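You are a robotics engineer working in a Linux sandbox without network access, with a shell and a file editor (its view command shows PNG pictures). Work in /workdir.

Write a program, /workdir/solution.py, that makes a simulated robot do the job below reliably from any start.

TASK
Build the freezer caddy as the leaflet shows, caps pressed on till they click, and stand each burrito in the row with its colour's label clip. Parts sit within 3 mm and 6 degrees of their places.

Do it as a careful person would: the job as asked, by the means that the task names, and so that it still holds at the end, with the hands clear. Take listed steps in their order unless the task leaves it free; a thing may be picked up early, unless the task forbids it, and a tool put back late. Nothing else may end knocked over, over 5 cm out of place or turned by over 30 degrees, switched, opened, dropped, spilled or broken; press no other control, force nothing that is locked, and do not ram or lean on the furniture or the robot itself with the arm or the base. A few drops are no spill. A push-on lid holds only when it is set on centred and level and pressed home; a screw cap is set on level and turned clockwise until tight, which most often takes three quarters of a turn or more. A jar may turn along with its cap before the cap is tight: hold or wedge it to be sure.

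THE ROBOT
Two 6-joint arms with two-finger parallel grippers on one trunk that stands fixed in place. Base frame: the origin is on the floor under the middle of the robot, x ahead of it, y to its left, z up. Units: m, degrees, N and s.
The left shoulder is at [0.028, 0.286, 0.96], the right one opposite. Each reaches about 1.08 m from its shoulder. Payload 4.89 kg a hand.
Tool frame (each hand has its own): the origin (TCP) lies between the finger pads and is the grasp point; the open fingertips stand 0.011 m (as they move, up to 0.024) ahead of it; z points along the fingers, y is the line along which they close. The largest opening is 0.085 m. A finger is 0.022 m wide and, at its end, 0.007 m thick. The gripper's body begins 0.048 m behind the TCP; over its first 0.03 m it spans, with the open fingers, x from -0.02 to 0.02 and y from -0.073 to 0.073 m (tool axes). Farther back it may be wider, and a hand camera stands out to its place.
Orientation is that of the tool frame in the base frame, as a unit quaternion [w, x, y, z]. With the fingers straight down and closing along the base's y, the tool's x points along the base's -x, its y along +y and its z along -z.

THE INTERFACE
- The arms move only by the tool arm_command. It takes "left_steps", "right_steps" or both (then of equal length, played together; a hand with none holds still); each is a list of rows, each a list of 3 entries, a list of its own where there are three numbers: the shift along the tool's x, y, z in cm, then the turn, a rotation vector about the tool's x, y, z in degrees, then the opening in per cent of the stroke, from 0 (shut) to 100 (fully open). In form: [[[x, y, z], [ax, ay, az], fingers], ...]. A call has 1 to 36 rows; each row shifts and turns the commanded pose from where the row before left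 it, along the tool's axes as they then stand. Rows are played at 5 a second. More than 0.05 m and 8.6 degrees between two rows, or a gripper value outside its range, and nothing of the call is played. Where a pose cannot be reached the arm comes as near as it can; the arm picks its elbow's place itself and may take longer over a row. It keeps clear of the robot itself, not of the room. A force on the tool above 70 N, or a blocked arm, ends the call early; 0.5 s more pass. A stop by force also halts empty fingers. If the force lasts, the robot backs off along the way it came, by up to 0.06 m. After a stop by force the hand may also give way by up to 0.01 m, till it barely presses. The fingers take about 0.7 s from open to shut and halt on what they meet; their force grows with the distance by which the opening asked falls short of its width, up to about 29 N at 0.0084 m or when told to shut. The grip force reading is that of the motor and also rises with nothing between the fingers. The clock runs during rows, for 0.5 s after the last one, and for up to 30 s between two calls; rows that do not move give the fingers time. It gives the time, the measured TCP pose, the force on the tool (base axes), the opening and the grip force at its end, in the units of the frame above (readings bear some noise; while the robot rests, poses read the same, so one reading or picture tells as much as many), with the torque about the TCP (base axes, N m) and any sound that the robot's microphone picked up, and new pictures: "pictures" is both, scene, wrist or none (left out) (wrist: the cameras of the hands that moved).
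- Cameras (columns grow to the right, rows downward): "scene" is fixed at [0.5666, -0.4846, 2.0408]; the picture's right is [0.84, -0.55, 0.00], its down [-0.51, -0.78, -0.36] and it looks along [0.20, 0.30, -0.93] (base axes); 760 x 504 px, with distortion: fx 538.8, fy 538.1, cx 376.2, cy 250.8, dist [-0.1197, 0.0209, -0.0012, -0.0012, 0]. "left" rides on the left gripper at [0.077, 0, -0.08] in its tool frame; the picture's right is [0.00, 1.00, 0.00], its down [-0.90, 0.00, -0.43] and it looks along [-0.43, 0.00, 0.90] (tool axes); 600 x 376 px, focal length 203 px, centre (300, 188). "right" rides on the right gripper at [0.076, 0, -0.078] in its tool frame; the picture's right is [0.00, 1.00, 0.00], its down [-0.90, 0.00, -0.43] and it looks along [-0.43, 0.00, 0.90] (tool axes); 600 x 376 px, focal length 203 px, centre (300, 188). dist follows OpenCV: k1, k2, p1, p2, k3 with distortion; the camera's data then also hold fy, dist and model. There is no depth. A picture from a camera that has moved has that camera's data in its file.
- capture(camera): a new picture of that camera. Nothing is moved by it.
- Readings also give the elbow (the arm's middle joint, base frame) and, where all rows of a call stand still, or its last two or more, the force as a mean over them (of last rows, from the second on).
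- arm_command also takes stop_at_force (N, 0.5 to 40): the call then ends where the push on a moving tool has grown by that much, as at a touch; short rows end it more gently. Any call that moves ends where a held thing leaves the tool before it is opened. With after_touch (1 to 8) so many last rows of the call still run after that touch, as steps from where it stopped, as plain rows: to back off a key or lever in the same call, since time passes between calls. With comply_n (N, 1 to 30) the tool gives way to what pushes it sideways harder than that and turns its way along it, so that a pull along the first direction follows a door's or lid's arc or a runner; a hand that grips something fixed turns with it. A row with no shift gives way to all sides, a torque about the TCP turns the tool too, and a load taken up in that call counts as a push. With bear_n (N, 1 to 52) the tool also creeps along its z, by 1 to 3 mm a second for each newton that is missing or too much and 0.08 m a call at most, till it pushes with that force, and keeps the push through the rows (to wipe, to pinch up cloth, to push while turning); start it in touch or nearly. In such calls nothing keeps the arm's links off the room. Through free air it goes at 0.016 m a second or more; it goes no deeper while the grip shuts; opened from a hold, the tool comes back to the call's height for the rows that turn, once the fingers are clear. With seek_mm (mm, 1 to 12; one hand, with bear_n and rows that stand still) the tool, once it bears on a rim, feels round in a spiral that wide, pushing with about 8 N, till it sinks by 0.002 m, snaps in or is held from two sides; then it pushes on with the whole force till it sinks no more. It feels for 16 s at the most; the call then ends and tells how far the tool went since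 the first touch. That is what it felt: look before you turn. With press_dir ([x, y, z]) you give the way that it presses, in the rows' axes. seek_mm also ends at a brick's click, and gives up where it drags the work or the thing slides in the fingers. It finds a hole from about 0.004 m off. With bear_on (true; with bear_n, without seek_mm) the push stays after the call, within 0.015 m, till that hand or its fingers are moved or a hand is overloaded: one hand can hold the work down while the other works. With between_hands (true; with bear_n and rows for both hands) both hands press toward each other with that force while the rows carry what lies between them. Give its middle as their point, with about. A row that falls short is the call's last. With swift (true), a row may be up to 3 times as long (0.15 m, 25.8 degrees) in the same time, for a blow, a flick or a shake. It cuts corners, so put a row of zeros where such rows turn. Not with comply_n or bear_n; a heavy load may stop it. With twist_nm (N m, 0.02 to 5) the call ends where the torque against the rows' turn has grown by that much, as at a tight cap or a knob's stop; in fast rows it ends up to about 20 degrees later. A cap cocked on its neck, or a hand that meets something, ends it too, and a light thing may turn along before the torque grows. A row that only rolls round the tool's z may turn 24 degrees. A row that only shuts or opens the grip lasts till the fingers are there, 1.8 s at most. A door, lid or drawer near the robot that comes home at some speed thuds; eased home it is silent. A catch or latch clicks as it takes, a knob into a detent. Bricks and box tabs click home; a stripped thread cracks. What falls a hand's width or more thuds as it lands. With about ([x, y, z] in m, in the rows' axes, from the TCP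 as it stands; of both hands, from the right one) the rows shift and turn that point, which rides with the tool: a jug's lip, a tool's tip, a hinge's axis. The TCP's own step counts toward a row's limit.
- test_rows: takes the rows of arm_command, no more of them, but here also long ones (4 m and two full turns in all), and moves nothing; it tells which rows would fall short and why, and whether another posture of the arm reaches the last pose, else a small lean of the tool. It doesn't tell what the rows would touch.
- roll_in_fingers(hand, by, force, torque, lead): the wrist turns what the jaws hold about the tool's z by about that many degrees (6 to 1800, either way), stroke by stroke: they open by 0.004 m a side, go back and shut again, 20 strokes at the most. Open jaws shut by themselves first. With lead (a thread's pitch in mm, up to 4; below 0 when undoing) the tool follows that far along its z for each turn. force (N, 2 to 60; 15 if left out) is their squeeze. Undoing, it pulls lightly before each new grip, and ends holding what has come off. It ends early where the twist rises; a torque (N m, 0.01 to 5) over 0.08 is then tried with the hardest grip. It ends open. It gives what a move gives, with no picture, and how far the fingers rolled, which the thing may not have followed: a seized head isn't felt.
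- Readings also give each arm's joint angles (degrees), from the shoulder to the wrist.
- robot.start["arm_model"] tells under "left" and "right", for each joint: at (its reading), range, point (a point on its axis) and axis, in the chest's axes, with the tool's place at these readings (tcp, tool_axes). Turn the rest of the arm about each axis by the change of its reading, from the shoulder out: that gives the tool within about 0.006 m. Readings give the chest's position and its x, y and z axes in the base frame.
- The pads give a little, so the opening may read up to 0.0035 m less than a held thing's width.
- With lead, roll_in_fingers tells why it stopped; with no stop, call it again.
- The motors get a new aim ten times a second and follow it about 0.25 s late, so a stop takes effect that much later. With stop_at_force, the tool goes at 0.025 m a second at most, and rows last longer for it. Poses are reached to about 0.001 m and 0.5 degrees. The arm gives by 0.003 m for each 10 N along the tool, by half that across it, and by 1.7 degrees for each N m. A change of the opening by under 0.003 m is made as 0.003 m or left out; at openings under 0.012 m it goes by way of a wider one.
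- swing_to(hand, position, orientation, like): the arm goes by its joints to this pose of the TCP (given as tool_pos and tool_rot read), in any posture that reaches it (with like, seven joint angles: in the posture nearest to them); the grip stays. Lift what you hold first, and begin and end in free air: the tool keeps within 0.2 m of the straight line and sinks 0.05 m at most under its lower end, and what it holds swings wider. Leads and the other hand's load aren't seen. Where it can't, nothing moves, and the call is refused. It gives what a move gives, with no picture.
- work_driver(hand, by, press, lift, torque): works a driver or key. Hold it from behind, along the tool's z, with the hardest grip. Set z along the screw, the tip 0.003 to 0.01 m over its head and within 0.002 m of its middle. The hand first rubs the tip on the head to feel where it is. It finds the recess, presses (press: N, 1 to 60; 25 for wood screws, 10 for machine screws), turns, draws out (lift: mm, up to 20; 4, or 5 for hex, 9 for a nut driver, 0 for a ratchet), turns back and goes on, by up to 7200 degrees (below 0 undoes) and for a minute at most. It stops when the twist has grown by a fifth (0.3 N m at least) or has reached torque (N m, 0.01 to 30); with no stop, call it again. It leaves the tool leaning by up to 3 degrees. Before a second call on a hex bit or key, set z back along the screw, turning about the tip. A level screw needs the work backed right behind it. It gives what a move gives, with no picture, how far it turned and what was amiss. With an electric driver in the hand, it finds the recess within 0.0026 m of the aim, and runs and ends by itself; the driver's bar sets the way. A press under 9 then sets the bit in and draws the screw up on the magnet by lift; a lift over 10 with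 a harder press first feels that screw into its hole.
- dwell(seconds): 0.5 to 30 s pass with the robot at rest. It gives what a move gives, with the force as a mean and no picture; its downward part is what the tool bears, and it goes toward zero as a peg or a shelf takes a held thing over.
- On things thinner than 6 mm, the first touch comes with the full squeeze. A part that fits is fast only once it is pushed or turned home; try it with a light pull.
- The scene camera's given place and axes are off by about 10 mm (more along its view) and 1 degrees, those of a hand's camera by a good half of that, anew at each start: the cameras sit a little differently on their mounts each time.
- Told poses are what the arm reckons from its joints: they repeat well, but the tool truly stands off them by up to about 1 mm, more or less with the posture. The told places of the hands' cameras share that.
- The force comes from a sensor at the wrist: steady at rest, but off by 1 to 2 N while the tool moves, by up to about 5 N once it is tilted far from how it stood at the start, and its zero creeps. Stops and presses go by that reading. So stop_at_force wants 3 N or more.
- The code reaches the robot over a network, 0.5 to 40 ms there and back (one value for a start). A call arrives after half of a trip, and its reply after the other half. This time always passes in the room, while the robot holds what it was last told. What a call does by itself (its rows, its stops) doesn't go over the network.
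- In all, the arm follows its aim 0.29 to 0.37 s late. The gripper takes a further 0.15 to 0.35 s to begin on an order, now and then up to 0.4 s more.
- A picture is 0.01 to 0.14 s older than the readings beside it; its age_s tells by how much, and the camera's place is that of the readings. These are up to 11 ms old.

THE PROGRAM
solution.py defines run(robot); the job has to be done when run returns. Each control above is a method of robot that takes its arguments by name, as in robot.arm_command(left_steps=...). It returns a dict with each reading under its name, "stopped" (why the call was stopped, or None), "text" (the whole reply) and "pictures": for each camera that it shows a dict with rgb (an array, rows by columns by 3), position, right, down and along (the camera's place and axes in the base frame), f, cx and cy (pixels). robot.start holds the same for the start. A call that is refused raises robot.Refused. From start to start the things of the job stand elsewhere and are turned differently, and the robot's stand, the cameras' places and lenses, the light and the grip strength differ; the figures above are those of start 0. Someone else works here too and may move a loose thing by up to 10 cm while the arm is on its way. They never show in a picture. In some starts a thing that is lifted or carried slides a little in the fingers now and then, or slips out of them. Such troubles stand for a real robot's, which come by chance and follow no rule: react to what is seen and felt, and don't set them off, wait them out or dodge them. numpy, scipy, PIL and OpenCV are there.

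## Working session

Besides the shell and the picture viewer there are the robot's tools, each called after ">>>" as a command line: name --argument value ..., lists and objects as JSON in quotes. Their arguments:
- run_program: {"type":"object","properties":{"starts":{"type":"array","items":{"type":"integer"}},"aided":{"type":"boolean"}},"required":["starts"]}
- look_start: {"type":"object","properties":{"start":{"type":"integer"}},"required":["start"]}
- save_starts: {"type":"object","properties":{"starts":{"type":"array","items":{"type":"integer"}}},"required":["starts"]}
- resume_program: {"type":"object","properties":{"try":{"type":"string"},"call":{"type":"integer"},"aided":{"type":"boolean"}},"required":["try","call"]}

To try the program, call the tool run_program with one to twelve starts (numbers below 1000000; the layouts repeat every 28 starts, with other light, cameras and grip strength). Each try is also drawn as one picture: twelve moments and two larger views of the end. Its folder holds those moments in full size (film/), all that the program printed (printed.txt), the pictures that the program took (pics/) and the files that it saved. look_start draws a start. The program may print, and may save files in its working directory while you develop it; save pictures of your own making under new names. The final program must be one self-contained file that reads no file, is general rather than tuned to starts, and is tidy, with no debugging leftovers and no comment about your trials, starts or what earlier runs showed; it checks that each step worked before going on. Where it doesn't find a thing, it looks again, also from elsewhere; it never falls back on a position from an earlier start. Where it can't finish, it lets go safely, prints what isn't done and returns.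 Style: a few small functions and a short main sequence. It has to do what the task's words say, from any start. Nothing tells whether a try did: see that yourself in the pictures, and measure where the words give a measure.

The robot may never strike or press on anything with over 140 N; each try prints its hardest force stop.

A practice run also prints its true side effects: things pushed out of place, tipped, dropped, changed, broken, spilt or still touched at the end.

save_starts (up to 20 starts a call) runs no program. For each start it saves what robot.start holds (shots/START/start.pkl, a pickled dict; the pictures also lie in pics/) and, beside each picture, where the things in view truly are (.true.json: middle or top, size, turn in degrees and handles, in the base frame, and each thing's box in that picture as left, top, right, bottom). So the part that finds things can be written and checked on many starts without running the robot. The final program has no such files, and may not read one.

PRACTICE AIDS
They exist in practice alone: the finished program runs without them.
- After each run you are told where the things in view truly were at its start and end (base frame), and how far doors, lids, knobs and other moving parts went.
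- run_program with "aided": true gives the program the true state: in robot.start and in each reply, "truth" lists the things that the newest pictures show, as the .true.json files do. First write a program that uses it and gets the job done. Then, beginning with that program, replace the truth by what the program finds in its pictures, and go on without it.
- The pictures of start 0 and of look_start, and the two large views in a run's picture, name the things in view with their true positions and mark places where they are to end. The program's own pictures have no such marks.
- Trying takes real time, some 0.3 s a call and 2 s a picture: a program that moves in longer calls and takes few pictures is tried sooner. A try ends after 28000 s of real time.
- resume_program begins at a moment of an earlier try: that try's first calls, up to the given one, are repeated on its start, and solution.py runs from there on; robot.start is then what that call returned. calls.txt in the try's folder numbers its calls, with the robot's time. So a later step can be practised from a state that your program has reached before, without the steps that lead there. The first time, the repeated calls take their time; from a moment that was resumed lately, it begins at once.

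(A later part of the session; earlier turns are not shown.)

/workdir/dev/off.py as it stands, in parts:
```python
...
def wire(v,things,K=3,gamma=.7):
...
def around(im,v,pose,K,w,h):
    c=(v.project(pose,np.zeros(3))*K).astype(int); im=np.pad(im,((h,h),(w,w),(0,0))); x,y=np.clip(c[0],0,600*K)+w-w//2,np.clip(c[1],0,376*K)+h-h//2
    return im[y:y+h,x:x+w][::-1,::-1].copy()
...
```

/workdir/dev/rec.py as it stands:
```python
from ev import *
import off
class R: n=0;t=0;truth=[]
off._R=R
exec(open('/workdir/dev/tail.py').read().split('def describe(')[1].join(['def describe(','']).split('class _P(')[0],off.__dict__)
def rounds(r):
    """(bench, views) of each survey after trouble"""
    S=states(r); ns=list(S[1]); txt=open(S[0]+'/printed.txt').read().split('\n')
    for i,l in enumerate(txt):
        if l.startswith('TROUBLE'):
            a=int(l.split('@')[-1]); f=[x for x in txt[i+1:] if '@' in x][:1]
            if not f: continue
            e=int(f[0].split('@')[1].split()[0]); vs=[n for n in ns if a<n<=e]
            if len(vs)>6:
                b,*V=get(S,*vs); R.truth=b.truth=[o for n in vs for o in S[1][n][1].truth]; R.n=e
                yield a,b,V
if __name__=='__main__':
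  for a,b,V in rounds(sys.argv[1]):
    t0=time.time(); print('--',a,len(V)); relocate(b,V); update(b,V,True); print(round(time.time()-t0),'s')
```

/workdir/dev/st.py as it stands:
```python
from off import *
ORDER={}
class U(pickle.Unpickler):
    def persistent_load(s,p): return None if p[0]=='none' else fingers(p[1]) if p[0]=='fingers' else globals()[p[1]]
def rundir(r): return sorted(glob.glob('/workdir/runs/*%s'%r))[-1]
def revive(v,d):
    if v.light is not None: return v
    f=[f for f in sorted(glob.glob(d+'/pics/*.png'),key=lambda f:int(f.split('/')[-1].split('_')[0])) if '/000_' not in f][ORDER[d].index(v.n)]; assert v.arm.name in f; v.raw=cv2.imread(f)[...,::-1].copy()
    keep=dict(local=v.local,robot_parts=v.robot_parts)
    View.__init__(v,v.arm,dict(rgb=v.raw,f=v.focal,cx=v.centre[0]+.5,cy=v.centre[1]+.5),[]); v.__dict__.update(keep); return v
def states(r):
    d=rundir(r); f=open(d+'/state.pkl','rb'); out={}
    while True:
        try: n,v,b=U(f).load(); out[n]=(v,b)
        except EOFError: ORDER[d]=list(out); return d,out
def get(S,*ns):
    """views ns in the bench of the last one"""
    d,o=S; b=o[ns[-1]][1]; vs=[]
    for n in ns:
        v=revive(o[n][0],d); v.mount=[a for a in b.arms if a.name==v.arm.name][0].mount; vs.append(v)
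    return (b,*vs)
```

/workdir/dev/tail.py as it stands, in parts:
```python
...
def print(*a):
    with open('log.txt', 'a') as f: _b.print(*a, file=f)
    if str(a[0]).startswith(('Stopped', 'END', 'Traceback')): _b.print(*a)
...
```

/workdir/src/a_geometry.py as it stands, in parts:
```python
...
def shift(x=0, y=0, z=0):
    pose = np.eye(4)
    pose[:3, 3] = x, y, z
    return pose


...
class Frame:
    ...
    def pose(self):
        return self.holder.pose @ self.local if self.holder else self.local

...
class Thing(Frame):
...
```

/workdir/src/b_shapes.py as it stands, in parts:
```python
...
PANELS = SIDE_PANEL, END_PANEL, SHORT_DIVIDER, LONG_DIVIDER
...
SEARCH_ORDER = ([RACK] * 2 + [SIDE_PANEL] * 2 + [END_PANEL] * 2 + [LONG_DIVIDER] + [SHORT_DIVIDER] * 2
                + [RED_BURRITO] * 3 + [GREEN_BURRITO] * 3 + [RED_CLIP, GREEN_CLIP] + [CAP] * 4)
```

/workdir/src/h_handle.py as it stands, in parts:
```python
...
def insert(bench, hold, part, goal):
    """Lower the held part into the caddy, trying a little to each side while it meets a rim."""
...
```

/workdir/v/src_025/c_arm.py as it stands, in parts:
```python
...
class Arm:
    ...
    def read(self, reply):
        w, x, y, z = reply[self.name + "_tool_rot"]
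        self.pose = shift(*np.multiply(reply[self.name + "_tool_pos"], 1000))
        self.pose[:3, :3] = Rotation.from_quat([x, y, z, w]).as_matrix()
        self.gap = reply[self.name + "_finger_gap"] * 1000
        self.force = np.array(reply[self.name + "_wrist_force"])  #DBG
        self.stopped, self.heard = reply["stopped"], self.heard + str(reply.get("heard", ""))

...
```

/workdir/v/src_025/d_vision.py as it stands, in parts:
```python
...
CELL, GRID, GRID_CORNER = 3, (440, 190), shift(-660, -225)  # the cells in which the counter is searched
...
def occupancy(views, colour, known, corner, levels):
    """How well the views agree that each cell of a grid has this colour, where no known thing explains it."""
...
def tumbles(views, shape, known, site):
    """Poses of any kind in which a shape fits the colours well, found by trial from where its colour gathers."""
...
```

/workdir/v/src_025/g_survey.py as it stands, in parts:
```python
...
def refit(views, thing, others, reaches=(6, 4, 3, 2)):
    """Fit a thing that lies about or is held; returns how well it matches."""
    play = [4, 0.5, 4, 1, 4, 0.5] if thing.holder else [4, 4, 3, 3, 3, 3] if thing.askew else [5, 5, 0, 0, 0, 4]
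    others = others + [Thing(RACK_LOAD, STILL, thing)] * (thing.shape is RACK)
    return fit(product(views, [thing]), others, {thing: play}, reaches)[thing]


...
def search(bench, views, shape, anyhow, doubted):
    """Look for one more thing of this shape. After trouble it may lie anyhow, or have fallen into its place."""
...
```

```bash
cd /workdir && cat dev/t62.py dev/t61.py dev/t68.py; grep -v TEXT runs/027_start22/log.txt | tail -22 | cut -c1-220; grep -v TEXT runs/027_start14/log.txt | sed -n '/@140/,/@230/p' | cut -c1-220
```

```text
from st import *
ims=[]
for arg in sys.argv[1:]:
    r,ns=arg.split(':'); S=states(r); ns=eval(ns); ns=ns if isinstance(ns,tuple) else (ns,)
    for n in ns:
        n=min(k for k in S[1] if k>=n); b,v=get(S,n); p=(b.loads() or [min(b.held_by(None),key=lambda t:norm((t.pose-v.pose)[:3,3]))])[0]; K=int(os.environ.get('K',4))
        im=around(wire(v,[p],K=K),v,p.pose,K,500,400); cv2.putText(im,'%s %d'%(r,n),(5,20),0,.6,(0,255,255)); ims.append(im)
ims+=[ims[0]*0]*(-len(ims)%3); cv2.imwrite("/workdir/v/a.png",np.vstack([np.hstack(ims[i:i+3]) for i in range(0,len(ims),3)]))
from rec import *
def why(b,part,goal):
    sh=part.shape; obs=b.without(part); t0=time.time()
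    takes=pickups(part,b.arms,obs,sh.skews); reach=[h for _,h in takes if h]; ok=list(filter(None,(roomy(h,obs) for h in reach)))
    print('  lift',headroom(sh,part.pose,obs,5),'clear',round(clearance([part],obs),1),'reach',len(reach),'roomy',len(ok),*[off.describe_hold(h) for h in sorted(ok,key=lambda h:h.cost)[:4]])
    places=[placed(b.site,np.array(p)) for p in product((-200,0,200),(-50,),(120,170,220))]
    print('  direct',bool(direct(sh,takes,goal,obs)),'relay',bool(relay(sh,takes,goal,b.arms,places,obs)),'presses',len(presses(part,b.arms,obs)),'slides',len(list(slides(part,b.site,obs[1:]))),'haul',bool(haul(part,b.site,b.arms,obs)),round(time.time()-t0))
if __name__=='__main__':
  for arg in sys.argv[1:]:
    r,n,name=arg.split(':'); sh=getattr(off,name)
    S=states(r); m=min(k for k in S[1] if k>int(n)); b=S[1][m][1]; R.truth=b.truth
    for a in b.arms: a.sag=0
    part=min(b.loose(sh),key=lambda p:p.pose[2,2]); print(r,off.describe(b,part),(inv(b.site)@part.pose)[:3,:3].round(2).tolist())
    why(b,part,b.base.pose@[g for s,g in STEPS if s is sh][-1])
# chain of plans for one step, offline
from rec import *
import off
class Done(Exception): pass
def put(b,h,p): p.local,p.holder=h.pose,None
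def ins(*a): raise Done
off.take=lambda *a:None; off.put_down=put; off.insert=ins; off.truth_error=lambda *a:''
for arg in sys.argv[1:]:
    r,n,name=arg.split(':'); sh=getattr(off,name)
    S=states(r); m=max(k for k in S[1] if k<=int(n)); b=S[1][m][1]; R.truth=[]; t0=time.time()
    for a in b.arms: a.sag=0
    def still(*a): raise Done
    b.stand_by=still; print('==',arg)
    try:
        for i in range(4): off.advance(b,sh,[g for s,g in STEPS if s is sh and not b.filled(g)][0])
    except Done: pass
    except Trouble as t: print(t)
    print(round(time.time()-t0),'s',flush=True)
TROUBLE something slipped out of the right hand @607
  caddy 0.74 [ 2.7 -7.6 -0.5  0.   0.   1.9] [0.3 1.6 0.5 0.  0.  0.1]
  NOT found again short divider [0.64 0.2  0.19 0.17]  @643 t2125 (140 -5 38 up+z yaw 9) TRUE[12.4  4.4 -4. ] tilt 19
  NOT found again short divider [0.64 0.2  0.19 0.17]  @643 t2125 (140 -5 38 up+z yaw 9) TRUE[12.4  4.4 -4. ] tilt 19
TROUBLE no short divider is in sight @643
  caddy 0.73 [ 5.8 -4.6 -0.8  0.   0.   1.9] [0.1 1.6 0.8 0.  0.  0.1]
  NOT found again short divider [0.31 0.23 0.22 0.21]  @677 t2249 (148 2 38 up+z yaw 16) TRUE[ 4.6 -2.2 -4. ] tilt 19
  NOT found again short divider [0.31 0.23 0.22 0.21]  @677 t2249 (148 2 38 up+z yaw 16) TRUE[ 4.7 -2.1 -4. ] tilt 19
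TROUBLE no short divider is in sight @677
  caddy 0.72 [-0.1 -7.9 -0.3  0.   0.   1.9] [0.1 1.9 0.3 0.  0.  0.1]
  found again short divider [0.82 0.37 0.3  0.26] askew @713 t2388 (152 0 35 up+z yaw -161) TRUE[-0.  -0.3 -1.3] tilt 19
  doubted short divider @731 t2474 (152 0 35 up+z yaw -161) TRUE[-0.  -0.3 -1. ] tilt 19
  found again short divider [0.85 0.84 0.31 0.28] askew @731 t2474 (152 0 35 up+z yaw -161) TRUE[-0.  -0.3 -1. ] tilt 19
MOVE long divider @731 t2474 (226 32 38 up+z yaw -0) TRUE[-1.2 -0.5  0. ] tilt 2 to @731 t2474 (225 -70 38 up+z yaw -0) TRUE[-72.3  69.9  -4. ] tilt 19 [R c85 t45 r0 e30 s97 o27 g(-17 23)] [R c27 t45 r0 e53 s-61 o21 g(-1
   before grasp 0.68 [-0.5  0.1  0.   0.   0.   0.3]
   before grasp 0.77 [ 0.6  0.6  0.   0.   0.  -0.7]
   gripped 4.0 [-0.4 -0.3  0.4 -0.   0.4 -0. ] [ 1.9 -0.6 -0.6]
TROUBLE the long divider does not go into the rack @753
FAILED 5 short divider the long divider does not go into the rack @753
Stopped, as the long divider does not go into the rack. Not in place: short divider, long divider, cap, cap, cap, cap, red clip, green clip, red burrito, red burrito, red burrito, green burrito, green burrito, green burr
MOVE long divider @753 t2553 (225 -75 78 up+z yaw -0) TRUE[-0.7 -0.3  1. ] tilt 1 to @753 t2553 (225 -70 38 up+z yaw -0) TRUE[-0.8 -4.6 41. ] tilt 1 [R c0 t45 r-0 e50 s-61 o27 g(-17 23)] [R c27 t45 r0 e53 s-61 o27 g(-17 
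END calls 769 time 2594.1 cpu 417
  doubted side panel @140 t465 (-179 8 34 up+z yaw -180) TRUE[-0.1  1.3 -0.9] tilt 37
  found again side panel [0.78 0.78 0.78 0.77] askew @140 t465 (-179 8 34 up+z yaw 1) TRUE[-0.1  1.5 -0.8] tilt 37
MOVE side panel @140 t465 (-221 30 38 up+z yaw 1) TRUE[ 0.4 -0.6  0. ] tilt 2 to @140 t465 (-220 -21 38 up+z yaw 0) TRUE[ -0.4 -49.6   0. ] tilt 0 [L c19 t0 r0 e78 s-81 o21 g(-60 26)] [L c19 t0 r0 e88 s-81 o21 g(-60 26)]
   before grasp 0.36 [ 0.  -0.2  0.   0.   0.   1.5]
   before grasp 0.4 [ 1.3  1.3  0.   0.   0.  -1.1]
   gripped 4.1 [-0.2 -1.  -0.6  0.   0.4 -0.1] [-0.7 -0.4  1.1]
TROUBLE the side panel does not go into the rack @162
  caddy 0.74 [ 1.4  2.9 -0.7  0.   0.  -0.4] [4.6 0.  0.7 0.  0.  0.5]
side panel @196 t629 (-393 -16 240 up+z yaw 73) TRUE[-0.8 -0.4 -5.2] tilt 4 [L c0 t0 r-0 e77 s-21 o21 g(-60 26)] [L c18 t0 r0 e45 s-65 o21 g(-60 26)]
   lookout 260 55 45
   (reconsidered) False 0.72 0.64
   inspect @199 0.72 0.86 [-0.6 -0.2 -0.3  0.   0.  -0.1] [-1.4 -0.1 -4.5 -0.1  4.3 -0. ] TRUE[ 0.9  0.5 -0.4] tilt 4
   JAMMED (0, 0.0) True  [ -3.7  -0.  -31.6  -0.    0.2   0.2] [-0.2  0.9 -0.1] 4.1
   inspect @204 0.72 0.89 [ 1.   0.4 -0.1  0.   0.   0.1] [ 0.3 -0.  -0.3 -0.  -0.   0. ] TRUE[ 0.3  0.7 -1.5] tilt 0
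   JAMMED (2, 0.0) True  [ -4.2   0.1 -63.7   0.1  -0.4   0.4] [-0.6  0.1  0.4] 4.1
   inspect @209 0.67 0.84 [-0.   0.3 -0.1  0.   0.   0.2] [-0.1 -0.   0.1 -0.  -0.1 -0. ] TRUE[ 0.7  0.8 -1.2] tilt 0
   lowered (-2, 0.0) True  [-1.4 -0.1 -0.7  0.4 -0.1  0. ] [-0.6 -0.5  1. ] 4.1
   inspect @216 0.76 0.99 [ 0.1 -0.4 -0.4  0.   0.  -0.4] [ 0.  -0.5 -0.1 -0.5 -0.   0.1] TRUE[-0.9  1.   0.3] tilt 0
side panel @217 t687 (-179 14 30 up-y yaw 1) TRUE[-0.4  0.9 -0.7] tilt 48 [L c84 t56 r48 e39 s95 o21 g(-18 25)] [L c24 t35 r0 e83 s118 o21 g(-18 25)]
   before grasp 0.99 [-0.3  0.  -0.1 -0.4  0.1  0.6]
   before grasp 0.96 [ 0.  -1.  -0.2 -1.7 -0.1  0.2]
   gripped 4.1 [ 0.9 -0.3 -0.8 -0.1 -0.7 -0.1] [ 3.1 -3.1  1.1]
INJECT ('carry', 9) row 9 of 14 at [ 23. -56. 185.] @230
```

```bash
cd /workdir && sed -n '738,756p' runs/027_start22/calls.txt | cut -c1-200; ls runs/027_start22 runs/027_start22/film; cd v; OMP_NUM_THREADS=1 python - <<'E'
import sys; sys.path.insert(0,'/workdir/dev')
from st import *
S=states('027_start22'); print([n for n in S[1] if n>700])
b=S[1][max(S[1])][1]
for t in b.things[2:]:
    P=inv(b.site)@t.pose; print(t.shape.name,P[:3,3].round(),round(np.degrees(np.arctan2(P[1,0],P[0,0]))),t.holder and type(t.holder).__name__)
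E
```

```text
738 2513.7 s arm_command
739 2514.7 s arm_command
740 2516.1 s arm_command
741 2518.6 s arm_command
742 2526.7 s arm_command
743 2528.3 s arm_command
744 2533.6 s arm_command
745 2534.9 s arm_command
746 2537.9 s arm_command
747 2539.2 s arm_command
748 2542.6 s arm_command
749 2543.8 s arm_command
750 2547.4 s arm_command
751 2548.6 s arm_command
752 2552.1 s arm_command
753 2553.4 s arm_command
754 2555.0 s arm_command
755 2560.3 s arm_command
756 2561.6 s arm_command
runs/027_start22:
calls.txt
film
film.png
log.txt
pics
printed.txt
solution.py
state.pkl

runs/027_start22/film:
00_0s.png
01_48s.png
02_116s.png
03_212s.png
04_383s.png
05_540s.png
06_881s.png
07_1245s.png
08_1553s.png
09_1840s.png
10_2286s.png
11_2594s.png
[701, 703, 706, 709, 711, 713, 718, 720, 722, 727, 729, 731, 734, 736]
leaflet [ -0. 171.   0.] 0 None
leaflet [ -0. 171.   0.] 0 Thing
rack [-227.  -43.    0.] 1 None
rack [225. -45.   0.] 0 None
end panel [84.  2. 42.] 90 Thing
long divider [225.  32.  38.] 0 None
red burrito [-396. -119.   21.] -94 None
red burrito [-396.  -44.   21.] -90 None
red burrito [-410.  132.   21.] -95 None
green burrito [ 394. -121.   21.] 86 None
green burrito [395. -45.  21.] -90 None
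green burrito [402. 168.  21.] -69 None
red clip [163.  77.   5.] 115 None
green clip [ 245. -142.   25.] -10 None
cap [  32. -162.    8.] -3 None
cap [169. 110.   8.] 75 None
side panel [ 0. 58. 42.] 0 Thing
side panel [  0. -54.  42.] 0 Thing
cap [  68. -115.    8.] -79 None
cap [ -40. -120.    8.] 106 None
end panel [-84.   2.  42.] 90 Thing
short divider [-28.   2.  42.] 90 Thing
short divider [152.   0.  35.] -161 None
```

View /workdir/runs/027_start22/film.png

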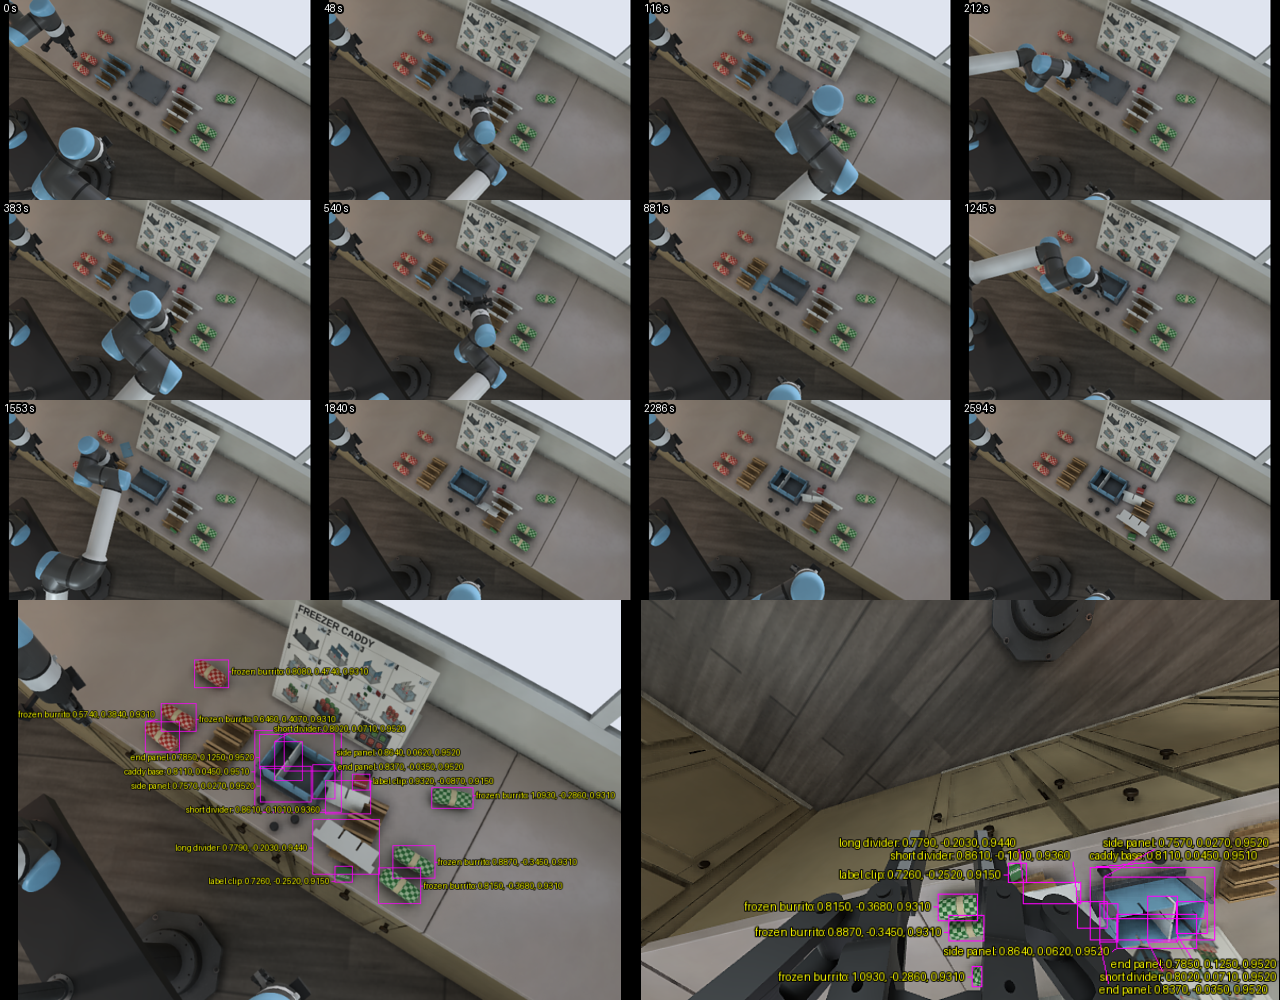

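```bash
cd /workdir && cat dev/rec.py; cat > dev/t81.py <<'E'
# gather all recover episodes for tumbled panels: (run, first view, last view), with truth
from rec import *
import re
def episodes(run):
    L=open(rundir(run)+'/log.txt').read().split('\n'); out=[]; t0=None
    for l in L:
        m=re.match(r'TROUBLE .*@(\d+)',l)
        if m: t0=int(m.group(1))
        m=re.match(r'  (NOT found|found) again (side panel|end panel|short divider|long divider) \[(.*?)\] +(askew)? ?@(\d+).*?(\(.*?\)) TRUE(\[.*?\]) tilt (\d+)',l)
        if m and t0 is not None: out.append((run,t0,int(m.group(5)),m.group(2),m.group(1),m.group(3),m.group(6),m.group(7),m.group(8))); t0=None
    return out
if __name__=='__main__':
  for d in sorted(glob.glob('/workdir/runs/0[12]*')):
    if os.path.exists(d+'/log.txt') and os.path.exists(d+'/state.pkl'):
        for e in episodes(d.split('/')[-1]):
            if 'NOT' in e[4] or max(abs(float(x)) for x in e[7][1:-1].split())>3: print(*e)
E
cd v; OMP_NUM_THREADS=1 python ../dev/t81.py
```

```text
from ev import *
import off
class R: n=0;t=0;truth=[]
off._R=R
exec(open('/workdir/dev/tail.py').read().split('def describe(')[1].join(['def describe(','']).split('class _P(')[0],off.__dict__)
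def rounds(r):
    """(bench, views) of each survey after trouble"""
    S=states(r); ns=list(S[1]); txt=open(S[0]+'/printed.txt').read().split('\n')
    for i,l in enumerate(txt):
        if l.startswith('TROUBLE'):
            a=int(l.split('@')[-1]); f=[x for x in txt[i+1:] if '@' in x][:1]
            if not f: continue
            e=int(f[0].split('@')[1].split()[0]); vs=[n for n in ns if a<n<=e]
            if len(vs)>6:
                b,*V=get(S,*vs); R.truth=b.truth=[o for n in vs for o in S[1][n][1].truth]; R.n=e
                yield a,b,V
if __name__=='__main__':
  for a,b,V in rounds(sys.argv[1]):
    t0=time.time(); print('--',a,len(V)); relocate(b,V); update(b,V,True); print(round(time.time()-t0),'s')
018_start11 337 370 long divider NOT found 0.19 0.16 0.12 0.12 (249 -84 38 up+z yaw 85) [1.7 5.7 4. ] 0
018_start11 377 408 long divider NOT found 0.34 0.23 0.21 0.2  (442 -16 38 up+z yaw -1) [27.5 -2.2  0. ] 0
018_start7 234 267 long divider NOT found 0.24 0.2  0.19 0.17 (467 -175 2 up+y yaw -2) [-444.6  176.2   40. ] 0
018_start7 267 301 long divider found 0.42 0.3  0.29 0.25 (580 -194 23 up+z yaw 179) [-557.   194.9   18.5] 0
018_start7 316 350 long divider NOT found 0.33 0.3  0.27 0.21 (401 -178 2 up+y yaw 3) [-378.3  179.    40. ] 0
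018_start7 365 399 long divider NOT found 0.3  0.26 0.19 0.17 (470 -175 2 up+y yaw -2) [-447.   175.8   40. ] 0
018_start7 424 455 long divider found 0.52 0.23 0.21 0.19 (581 -185 2 up+y yaw -4) [-558.2  185.2   40. ] 0
019_start11 547 581 short divider NOT found 0.16 0.15 0.13 0.13 (227 -118 38 up+z yaw -2) [-196.2  114.9   10. ] 101
019_start18 407 442 short divider NOT found 0.17 0.16 0.16 0.15 (384 -170 79 up-z yaw -4) [-168.3  188.9  -40.9] 2
024_start59 51 84 side panel NOT found 0.27 0.23 0.16 0.1  (-167 -0 38 up+z yaw 3) [-10.8  10.7   0. ] 26
027_start14 53 87 side panel NOT found 0.26 0.19 0.16 0.16 (-165 -8 38 up+z yaw -1) [-14.5  16.7  -5. ] 37
027_start22 607 643 short divider NOT found 0.64 0.2  0.19 0.17 (140 -5 38 up+z yaw 9) [12.4  4.4 -4. ] 19
027_start22 643 677 short divider NOT found 0.31 0.23 0.22 0.21 (148 2 38 up+z yaw 16) [ 4.6 -2.2 -4. ] 19
027_start3 541 577 short divider found 0.37 0.27 0.23 0.22 (138 -38 2 up+y yaw 103) [ 0.4 -2.2  6. ] 102
027_start9 755 791 short divider NOT found 0.24 0.22 0.2  0.15 (75 12 56 up+x yaw 120) [-25.1  -7.1  26. ] 35
027_start9 791 825 short divider NOT found 0.3  0.13 0.13 0.12 (218 45 38 up+z yaw 14) [-168.2  -40.    44. ] 35
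027_start9 825 861 short divider NOT found 0.64 0.29 0.26 0.23 (210 -174 29 up+z yaw 3) [-160.7  178.7   53. ] 35
027_start9 873 905 long divider NOT found 0.35 0.23 0.17 0.12 (43 28 59 up+z yaw 79) [  6.2 -24.   22.9] 35
027_start9 905 939 long divider NOT found 0.22 0.17 0.14 0.13 (-119 -31 38 up+z yaw 21) [ -0.6 -10.2  29. ] 60
027_start9 939 975 long divider NOT found 0.25 0.18 0.16 0.15 (2 21 2 up+y yaw 55) [-31.5 -20.7  40. ] 0
```

```bash
cd /workdir && cat > dev/t82.py <<'E'
from t81 import *
def load_ep(run,a,e,S={}):
    if run not in S: S.clear(); S[run]=states(run)
    s=S[run]; vs=[n for n in s[1] if a<n<=e]; b,*V=get(s,*vs); R.truth=b.truth=[o for n in vs for o in s[1][n][1].truth]; R.n=e
    return b,V
if __name__=='__main__':
  ims=[]
  for arg in sys.argv[1:]:
    run,a,e,name=arg.split(':'); b,V=load_ep(run,int(a),int(e))
    known=[t.pose[:3,3] for t in b.things if t.shape in PANELS]
    T=[o for o in b.truth if o['name']==name and all(norm(np.multiply(o['centre'],1000)-k)>8 for k in known)][-1]; P=shift(*np.multiply(T['centre'],1000)); print(T)
    W=sorted(V,key=lambda v:norm((v.camera-P)[:3,3]))[:5]
    sh=[s for s in PANELS if s.name==name][0]
    ims.append(np.hstack([around(wire(v,[],K=3),v,P,3,320,260) for v in W]))
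  cv2.imwrite('/workdir/v/a.png',np.vstack(ims))
E
cd v; OMP_NUM_THREADS=1 python ../dev/t82.py "024_start59:51:84:side panel" "027_start14:53:87:side panel" "027_start22:607:643:short divider" "027_start9:755:791:short divider"
```

```text
{'name': 'side panel', 'centre': [0.735, 0.252, 0.948], 'size': [0.161, 0.004, 0.06], 'yaw': -72.0, 'tilt': 26, 'foot_top_z': [0.918, 0.977]}
{'name': 'side panel', 'centre': [0.763, 0.294, 0.943], 'size': [0.161, 0.004, 0.06], 'yaw': -72.0, 'tilt': 37, 'foot_top_z': [0.917, 0.968]}
{'name': 'short divider', 'centre': [0.856, -0.101, 0.944], 'size': [0.128, 0.004, 0.06], 'yaw': -53.0, 'tilt': 19, 'foot_top_z': [0.908, 0.98]}
{'name': 'short divider', 'centre': [0.865, -0.107, 0.992], 'size': [0.128, 0.004, 0.06], 'yaw': -6.0, 'tilt': 35, 'foot_top_z': [0.946, 1.037]}
```

View /workdir/v/a.png

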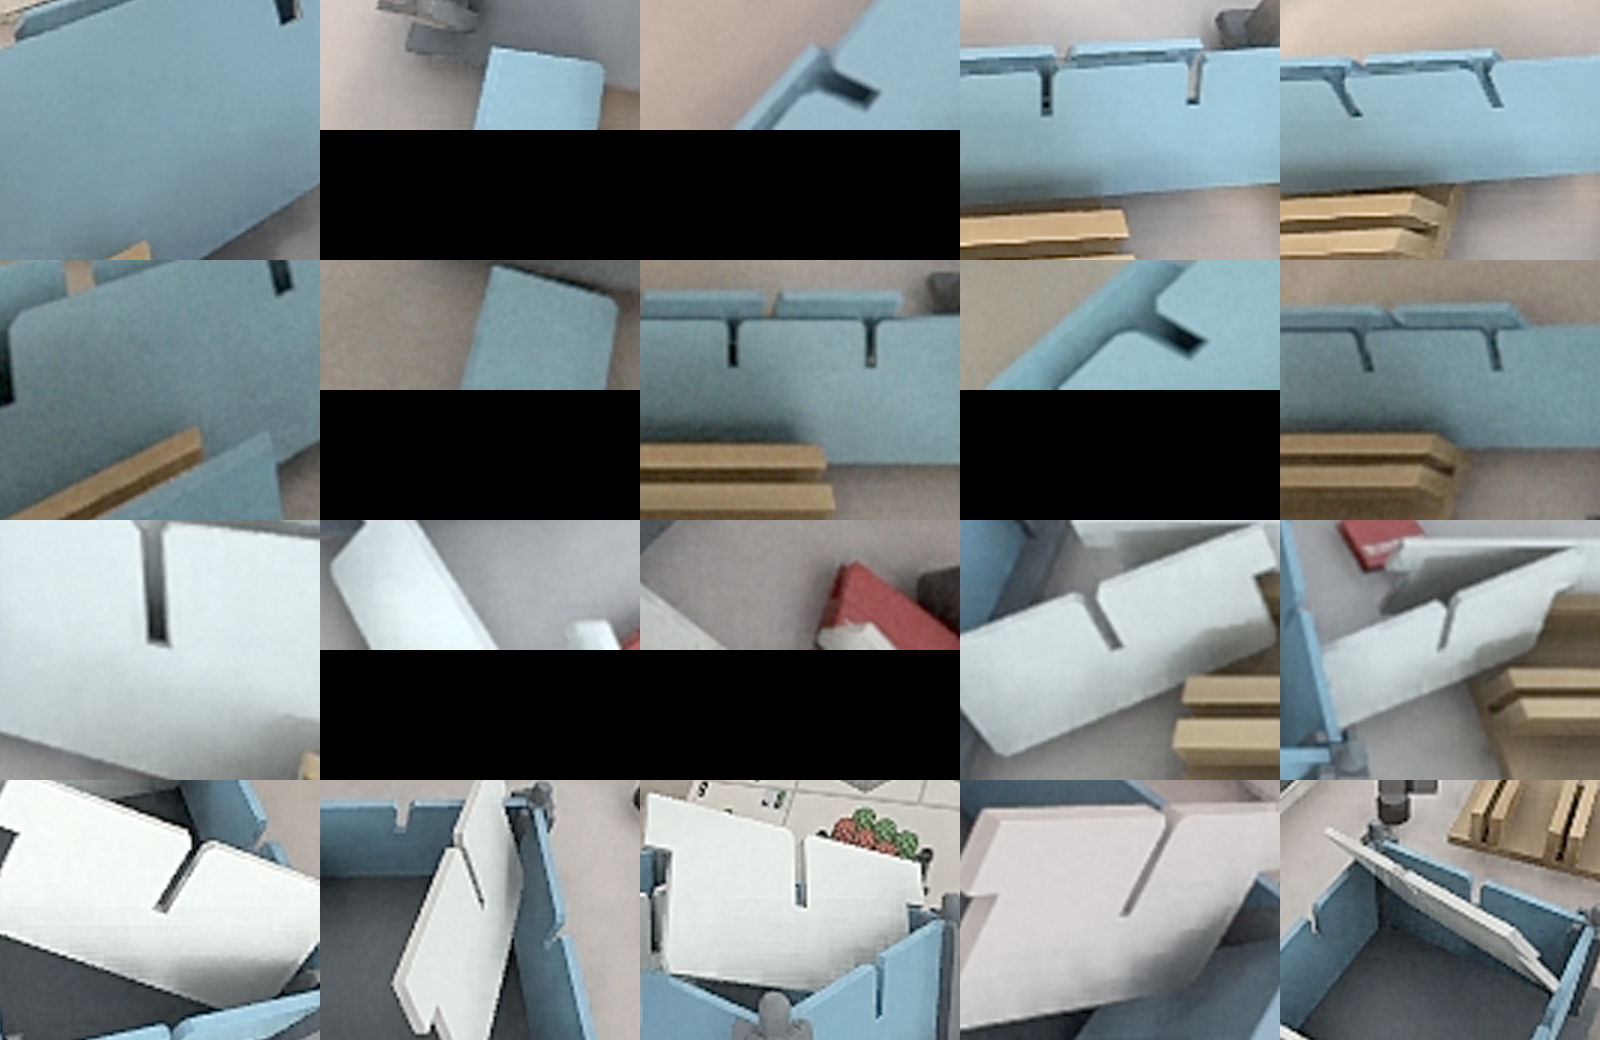

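```bash
cd /workdir && cat > dev/t83.py <<'E'
from t82 import *
ims=[]
for arg in sys.argv[1:]:
    run,a,e,name=arg.split(':'); b,V=load_ep(run,int(a),int(e))
    known=[t.pose[:3,3] for t in b.things if t.shape in PANELS]
    T=[o for o in b.truth if o['name']==name and all(norm(np.multiply(o['centre'],1000)-k)>8 for k in known)][-1]; P=shift(*np.multiply(T['centre'],1000))
    sh=[s for s in PANELS if s.name==name][0]; corner=b.site@GRID_CORNER
    t0=time.time(); vol=occupancy(V,sh.colour,b.things,corner,55); c=((inv(corner)@P)[:3,3]/CELL).round().astype(int); print(arg,len(V),c,vol.max(),time.time()-t0)
    w=np.pad(vol,((0,0),(40,40),(40,40)))[:,c[1]:c[1]+80,c[0]:c[0]+80]
    pad=lambda x:np.pad(x,((0,80-x.shape[0]),(0,1)),constant_values=.3)
    ims.append(np.hstack([pad(w.max(0)[::-1]),pad(w[c[2]][::-1]),pad(w[:,:,40][::-1]),pad(w[:,:,30][::-1]),pad(w[:,40][::-1])]))
    t0=time.time(); L=tumbles(V,sh,b.things,b.site); print('  tumbles',round(time.time()-t0,1))
    for p in L[:6]:
        t=Thing(sh,p); d0=(p-P)[:3,3]; t0=time.time(); m=refit(V,t,b.things,(12,8,6,4,3,2)); print('   ',d0.round(),(inv(b.site)@p)[:3,1].round(2),'->',round(m,2),(t.pose-P)[:3,3].round(),round(time.time()-t0,1))
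cv2.imwrite('/workdir/v/a.png',cv2.resize(np.vstack(ims)*255,None,fx=3,fy=3,interpolation=0))
E
cd v; OMP_NUM_THREADS=1 python ../dev/t83.py "024_start59:51:84:side panel" "027_start14:53:87:side panel" "027_start22:607:643:short divider" "027_start9:755:791:short divider"
```

```text
024_start59:51:84:side panel 14 [161  78  13] 0.9720293 1.1023023128509521
  tumbles 1.4
    [ -4.  -9. -13.] [-0.03 -0.91 -0.42] -> 0.32 [ -7.   2. -28.] 0.4
    [ -4. -14.  -8.] [0.04 0.94 0.33] -> 0.33 [-15.  -0. -14.] 0.4
    [ -5. -15.  -5.] [0.03 0.98 0.2 ] -> 0.83 [ 0. -0. -1.] 0.4
    [ -3. -24.  -3.] [0.02 0.92 0.39] -> 0.28 [ -9.   1. -16.] 0.4
    [-10. -37.  21.] [ 0.12 -0.88 -0.45] -> 0.07 [-16. -38.  17.] 0.4
027_start14:53:87:side panel 14 [160  78  11] 0.9699266 1.1206514835357666
  tumbles 1.4
    [ -5.  -8. -10.] [-0.09 -0.84 -0.53] -> 0.32 [ -4.  -5. -25.] 0.4
    [ -3. -18.  18.] [0.   0.94 0.35] -> 0.19 [-4. -0. 14.] 0.4
    [ -0. -32.  21.] [0.04 0.96 0.29] -> 0.15 [-16. -31.  21.] 0.4
    [  4. -55.  28.] [-0.07  0.91  0.4 ] -> 0.14 [ -3. -67.  24.] 0.4
    [ -6. -78.  33.] [-0.   -0.97 -0.23] -> 0.17 [ -4. -86.  34.] 0.4
027_start22:607:643:short divider 14 [271  75  11] 0.9646046 1.1294221878051758
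  tumbles 1.6
    [-3. 18. -5.] [-0.21  0.95  0.22] -> 0.19 [  7.  10. -10.] 0.4
    [-22.  35.  17.] [-0.16  0.95  0.26] -> 0.2 [-14.  37.   9.] 0.4
    [-12.  14.  14.] [-0.12  0.99 -0.  ] -> 0.73 [-6.  8.  1.] 0.4
    [-25.  23.  19.] [ 0.3  -0.95 -0.05] -> 0.23 [-23.  21.  20.] 0.4
    [-2. 10. -4.] [ 0.23 -0.93 -0.28] -> 0.32 [ 4. 14. -1.] 0.4
    [-20.  35.   6.] [ 0.04 -0.99 -0.14] -> 0.24 [-25.  33.  -1.] 0.4
027_start9:755:791:short divider 14 [237  77  27] 0.967295 1.2437689304351807
  tumbles 1.6
    [ 27.  18. -81.] [-0.01  0.   -1.  ] -> 0.04 [ 26.  17. -81.] 0.2
    [-15.  -6. -35.] [-0.86 -0.09 -0.5 ] -> 0.2 [ -4. -16. -19.] 0.5
    [-13.  -7. -36.] [-0.86 -0.15 -0.48] -> 0.19 [ -8.  -5. -26.] 0.5
    [ 16.  -9. -30.] [ 0.91 -0.21  0.36] -> 0.34 [ 14. -21. -27.] 0.5
    [ -36. -367.  -15.] [-0.09 -1.   -0.04] -> 0.11 [ -41. -365.  -11.] 0.2
    [ -22. -377.  -17.] [ 0.11 -0.91  0.4 ] -> 0.07 [ -20. -379.  -16.] 0.2[ WARN:0@20.548] global loadsave.cpp:1063 imwrite_ Unsupported depth image for selected encoder is fallbacked to CV_8U.
```

View /workdir/v/a.png

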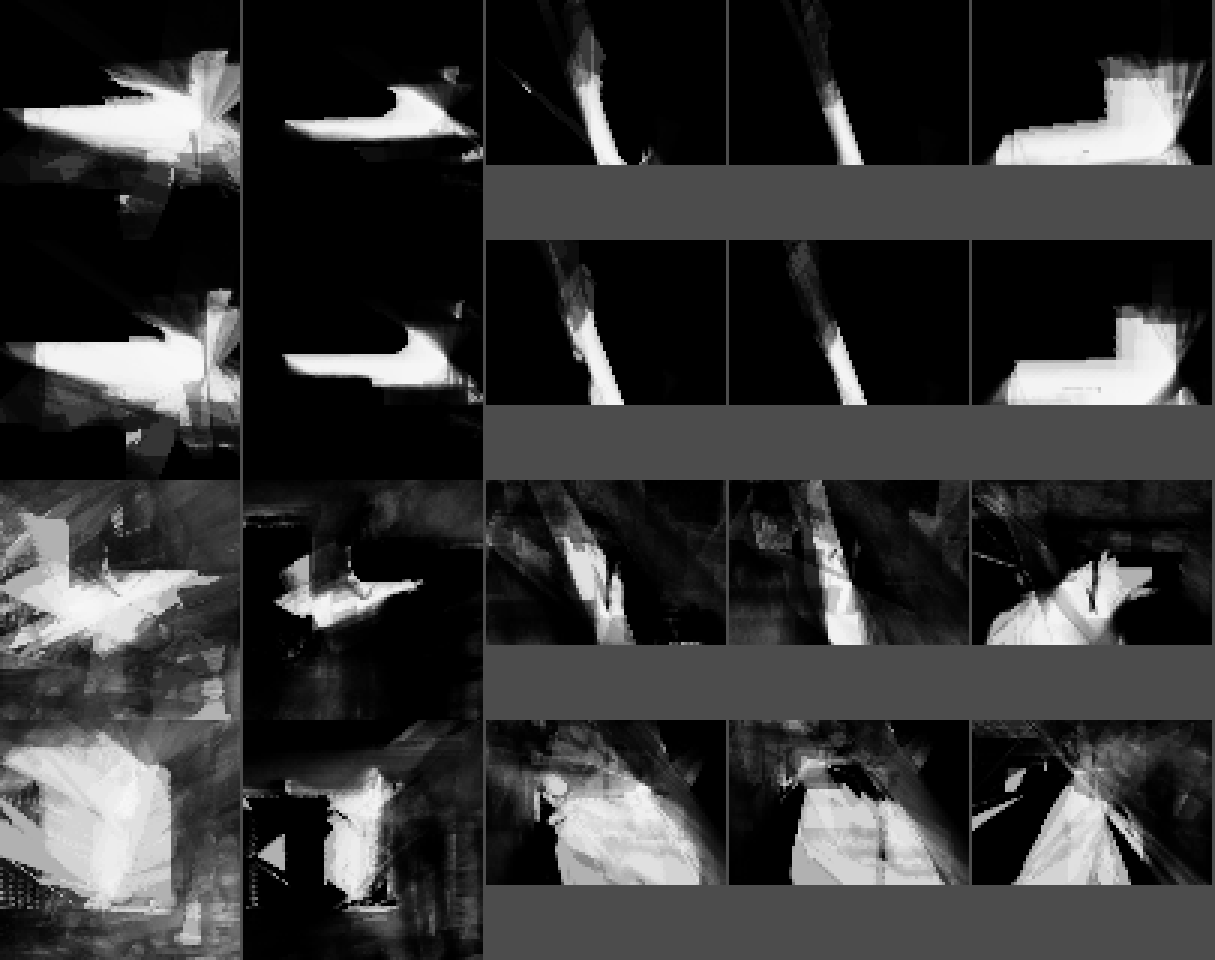

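```bash
cd /workdir && cat > dev/t84.py <<'E'
# regression: search() on every recorded episode with a fallen panel
from t82 import *
import builtins
def cases():
  for d in sorted(glob.glob('/workdir/runs/0[12]*')):
    if os.path.exists(d+'/state.pkl') and int(d.split('/')[-1][:3])>=18:
        if not os.path.exists(d+'/log.txt'): continue
        yield from episodes(d.split('/')[-1])
def target(b,name):
    known=[t.pose[:3,3] for t in b.things if t.shape in PANELS]
    T=[o for o in b.truth if o['name']==name and all(norm(np.multiply(o['centre'],1000)-k)>6 for k in known)]
    return T[-1] if T else None
if __name__=='__main__':
  C=list(cases()); part=int(sys.argv[1]); ok=n=0; tt=0
  if len(sys.argv)>2: exec(open(sys.argv[2]).read(),off.__dict__)
  runs=sorted({c[0] for c in C})[part::2]
  for run,a,e,name,*rest in C:
    if run not in runs: continue
    if os.environ.get('HARD') and '%s:%d'%(run,a) not in open('/workdir/v/hard.txt').read().split(): continue
    b,V=load_ep(run,a,e); T=target(b,name); sh=[s for s in PANELS if s.name==name][0]
    if not T or sum(t.shape is sh for t in b.things)>=SEARCH_ORDER.count(sh): continue
    off.print=lambda *a:None; t0=time.time(); k=len(b.things); off.search(b,V,sh,True,[]); dt=time.time()-t0; tt+=dt
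    f=b.things[k:]; err=norm(f[0].pose[:3,3]-np.multiply(T['centre'],1000)) if f else -1; m=refit(V,f[0],b.things) if f and not f[0].holder else 0
    good=0<=err<3.5; ok+=good; n+=1
    if not good or m<.6 or os.environ.get('HARD'): print('%s:%d'%(run,a),e,name,'tilt',T['tilt'],'err %.1f m %.2f t %.0f'%(err,m,dt),'' if good else 'BAD',flush=True)
  print(ok,'of',n,'time',round(tt))
E
cd v; export OMP_NUM_THREADS=1; (timeout 570 python ../dev/t84.py 0 > o0.txt 2>&1 &) ; timeout 570 python ../dev/t84.py 1 > o1.txt 2>&1; sleep 5; cat o0.txt o1.txt
```

```text
018_start5:52 86 side panel tilt 90 err -1.0 m 0.00 t 6 BAD
018_start5:468 504 long divider tilt 90 err 10.5 m 0.55 t 12 BAD
019_start18:407 442 short divider tilt 70 err -1.0 m 0.00 t 9 BAD
019_start18:442 476 short divider tilt 70 err -1.0 m 0.00 t 8 BAD
027_start14:53 87 side panel tilt 37 err -1.0 m 0.00 t 6 BAD
027_start22:607 643 short divider tilt 19 err -1.0 m 0.00 t 9 BAD
027_start22:643 677 short divider tilt 19 err -1.0 m 0.00 t 8 BAD
027_start3:541 577 short divider tilt 102 err 6.5 m 0.48 t 8 BAD
28 of 36 time 264
018_start11:269 304 short divider tilt 3 err 1.1 m 0.00 t 10 
018_start11:377 408 long divider tilt 0 err -1.0 m 0.00 t 7 BAD
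018_start7:56 90 side panel tilt 0 err 0.9 m 0.00 t 6 
018_start7:234 267 long divider tilt 0 err -1.0 m 0.00 t 8 BAD
018_start7:267 301 long divider tilt 0 err 609.3 m 0.33 t 8 BAD
018_start7:316 350 long divider tilt 0 err -1.0 m 0.00 t 8 BAD
018_start7:365 399 long divider tilt 0 err -1.0 m 0.00 t 8 BAD
018_start7:424 455 long divider tilt 0 err 606.5 m 0.52 t 7 BAD
019_start11:269 304 short divider tilt 0 err 0.5 m 0.00 t 10 
019_start11:332 367 short divider tilt 81 err 1.0 m 0.52 t 9 
019_start11:655 688 short divider tilt 101 err 0.7 m 0.53 t 8 
019_start11:751 786 short divider tilt 101 err 1.1 m 0.57 t 8 
019_start7:59 93 side panel tilt 0 err 0.7 m 0.00 t 6 
027_start19:507 542 short divider tilt 78 err -1.0 m 0.00 t 8 BAD
027_start9:755 791 short divider tilt 35 err -1.0 m 0.00 t 9 BAD
027_start9:791 825 short divider tilt 35 err -1.0 m 0.00 t 8 BAD
027_start9:825 861 short divider tilt 35 err -1.0 m 0.00 t 9 BAD
027_start9:873 905 long divider tilt 60 err -1.0 m 0.00 t 12 BAD
027_start9:905 939 long divider tilt 60 err -1.0 m 0.00 t 12 BAD
027_start9:939 975 long divider tilt 60 err -1.0 m 0.00 t 10 BAD
40 of 53 time 414
```

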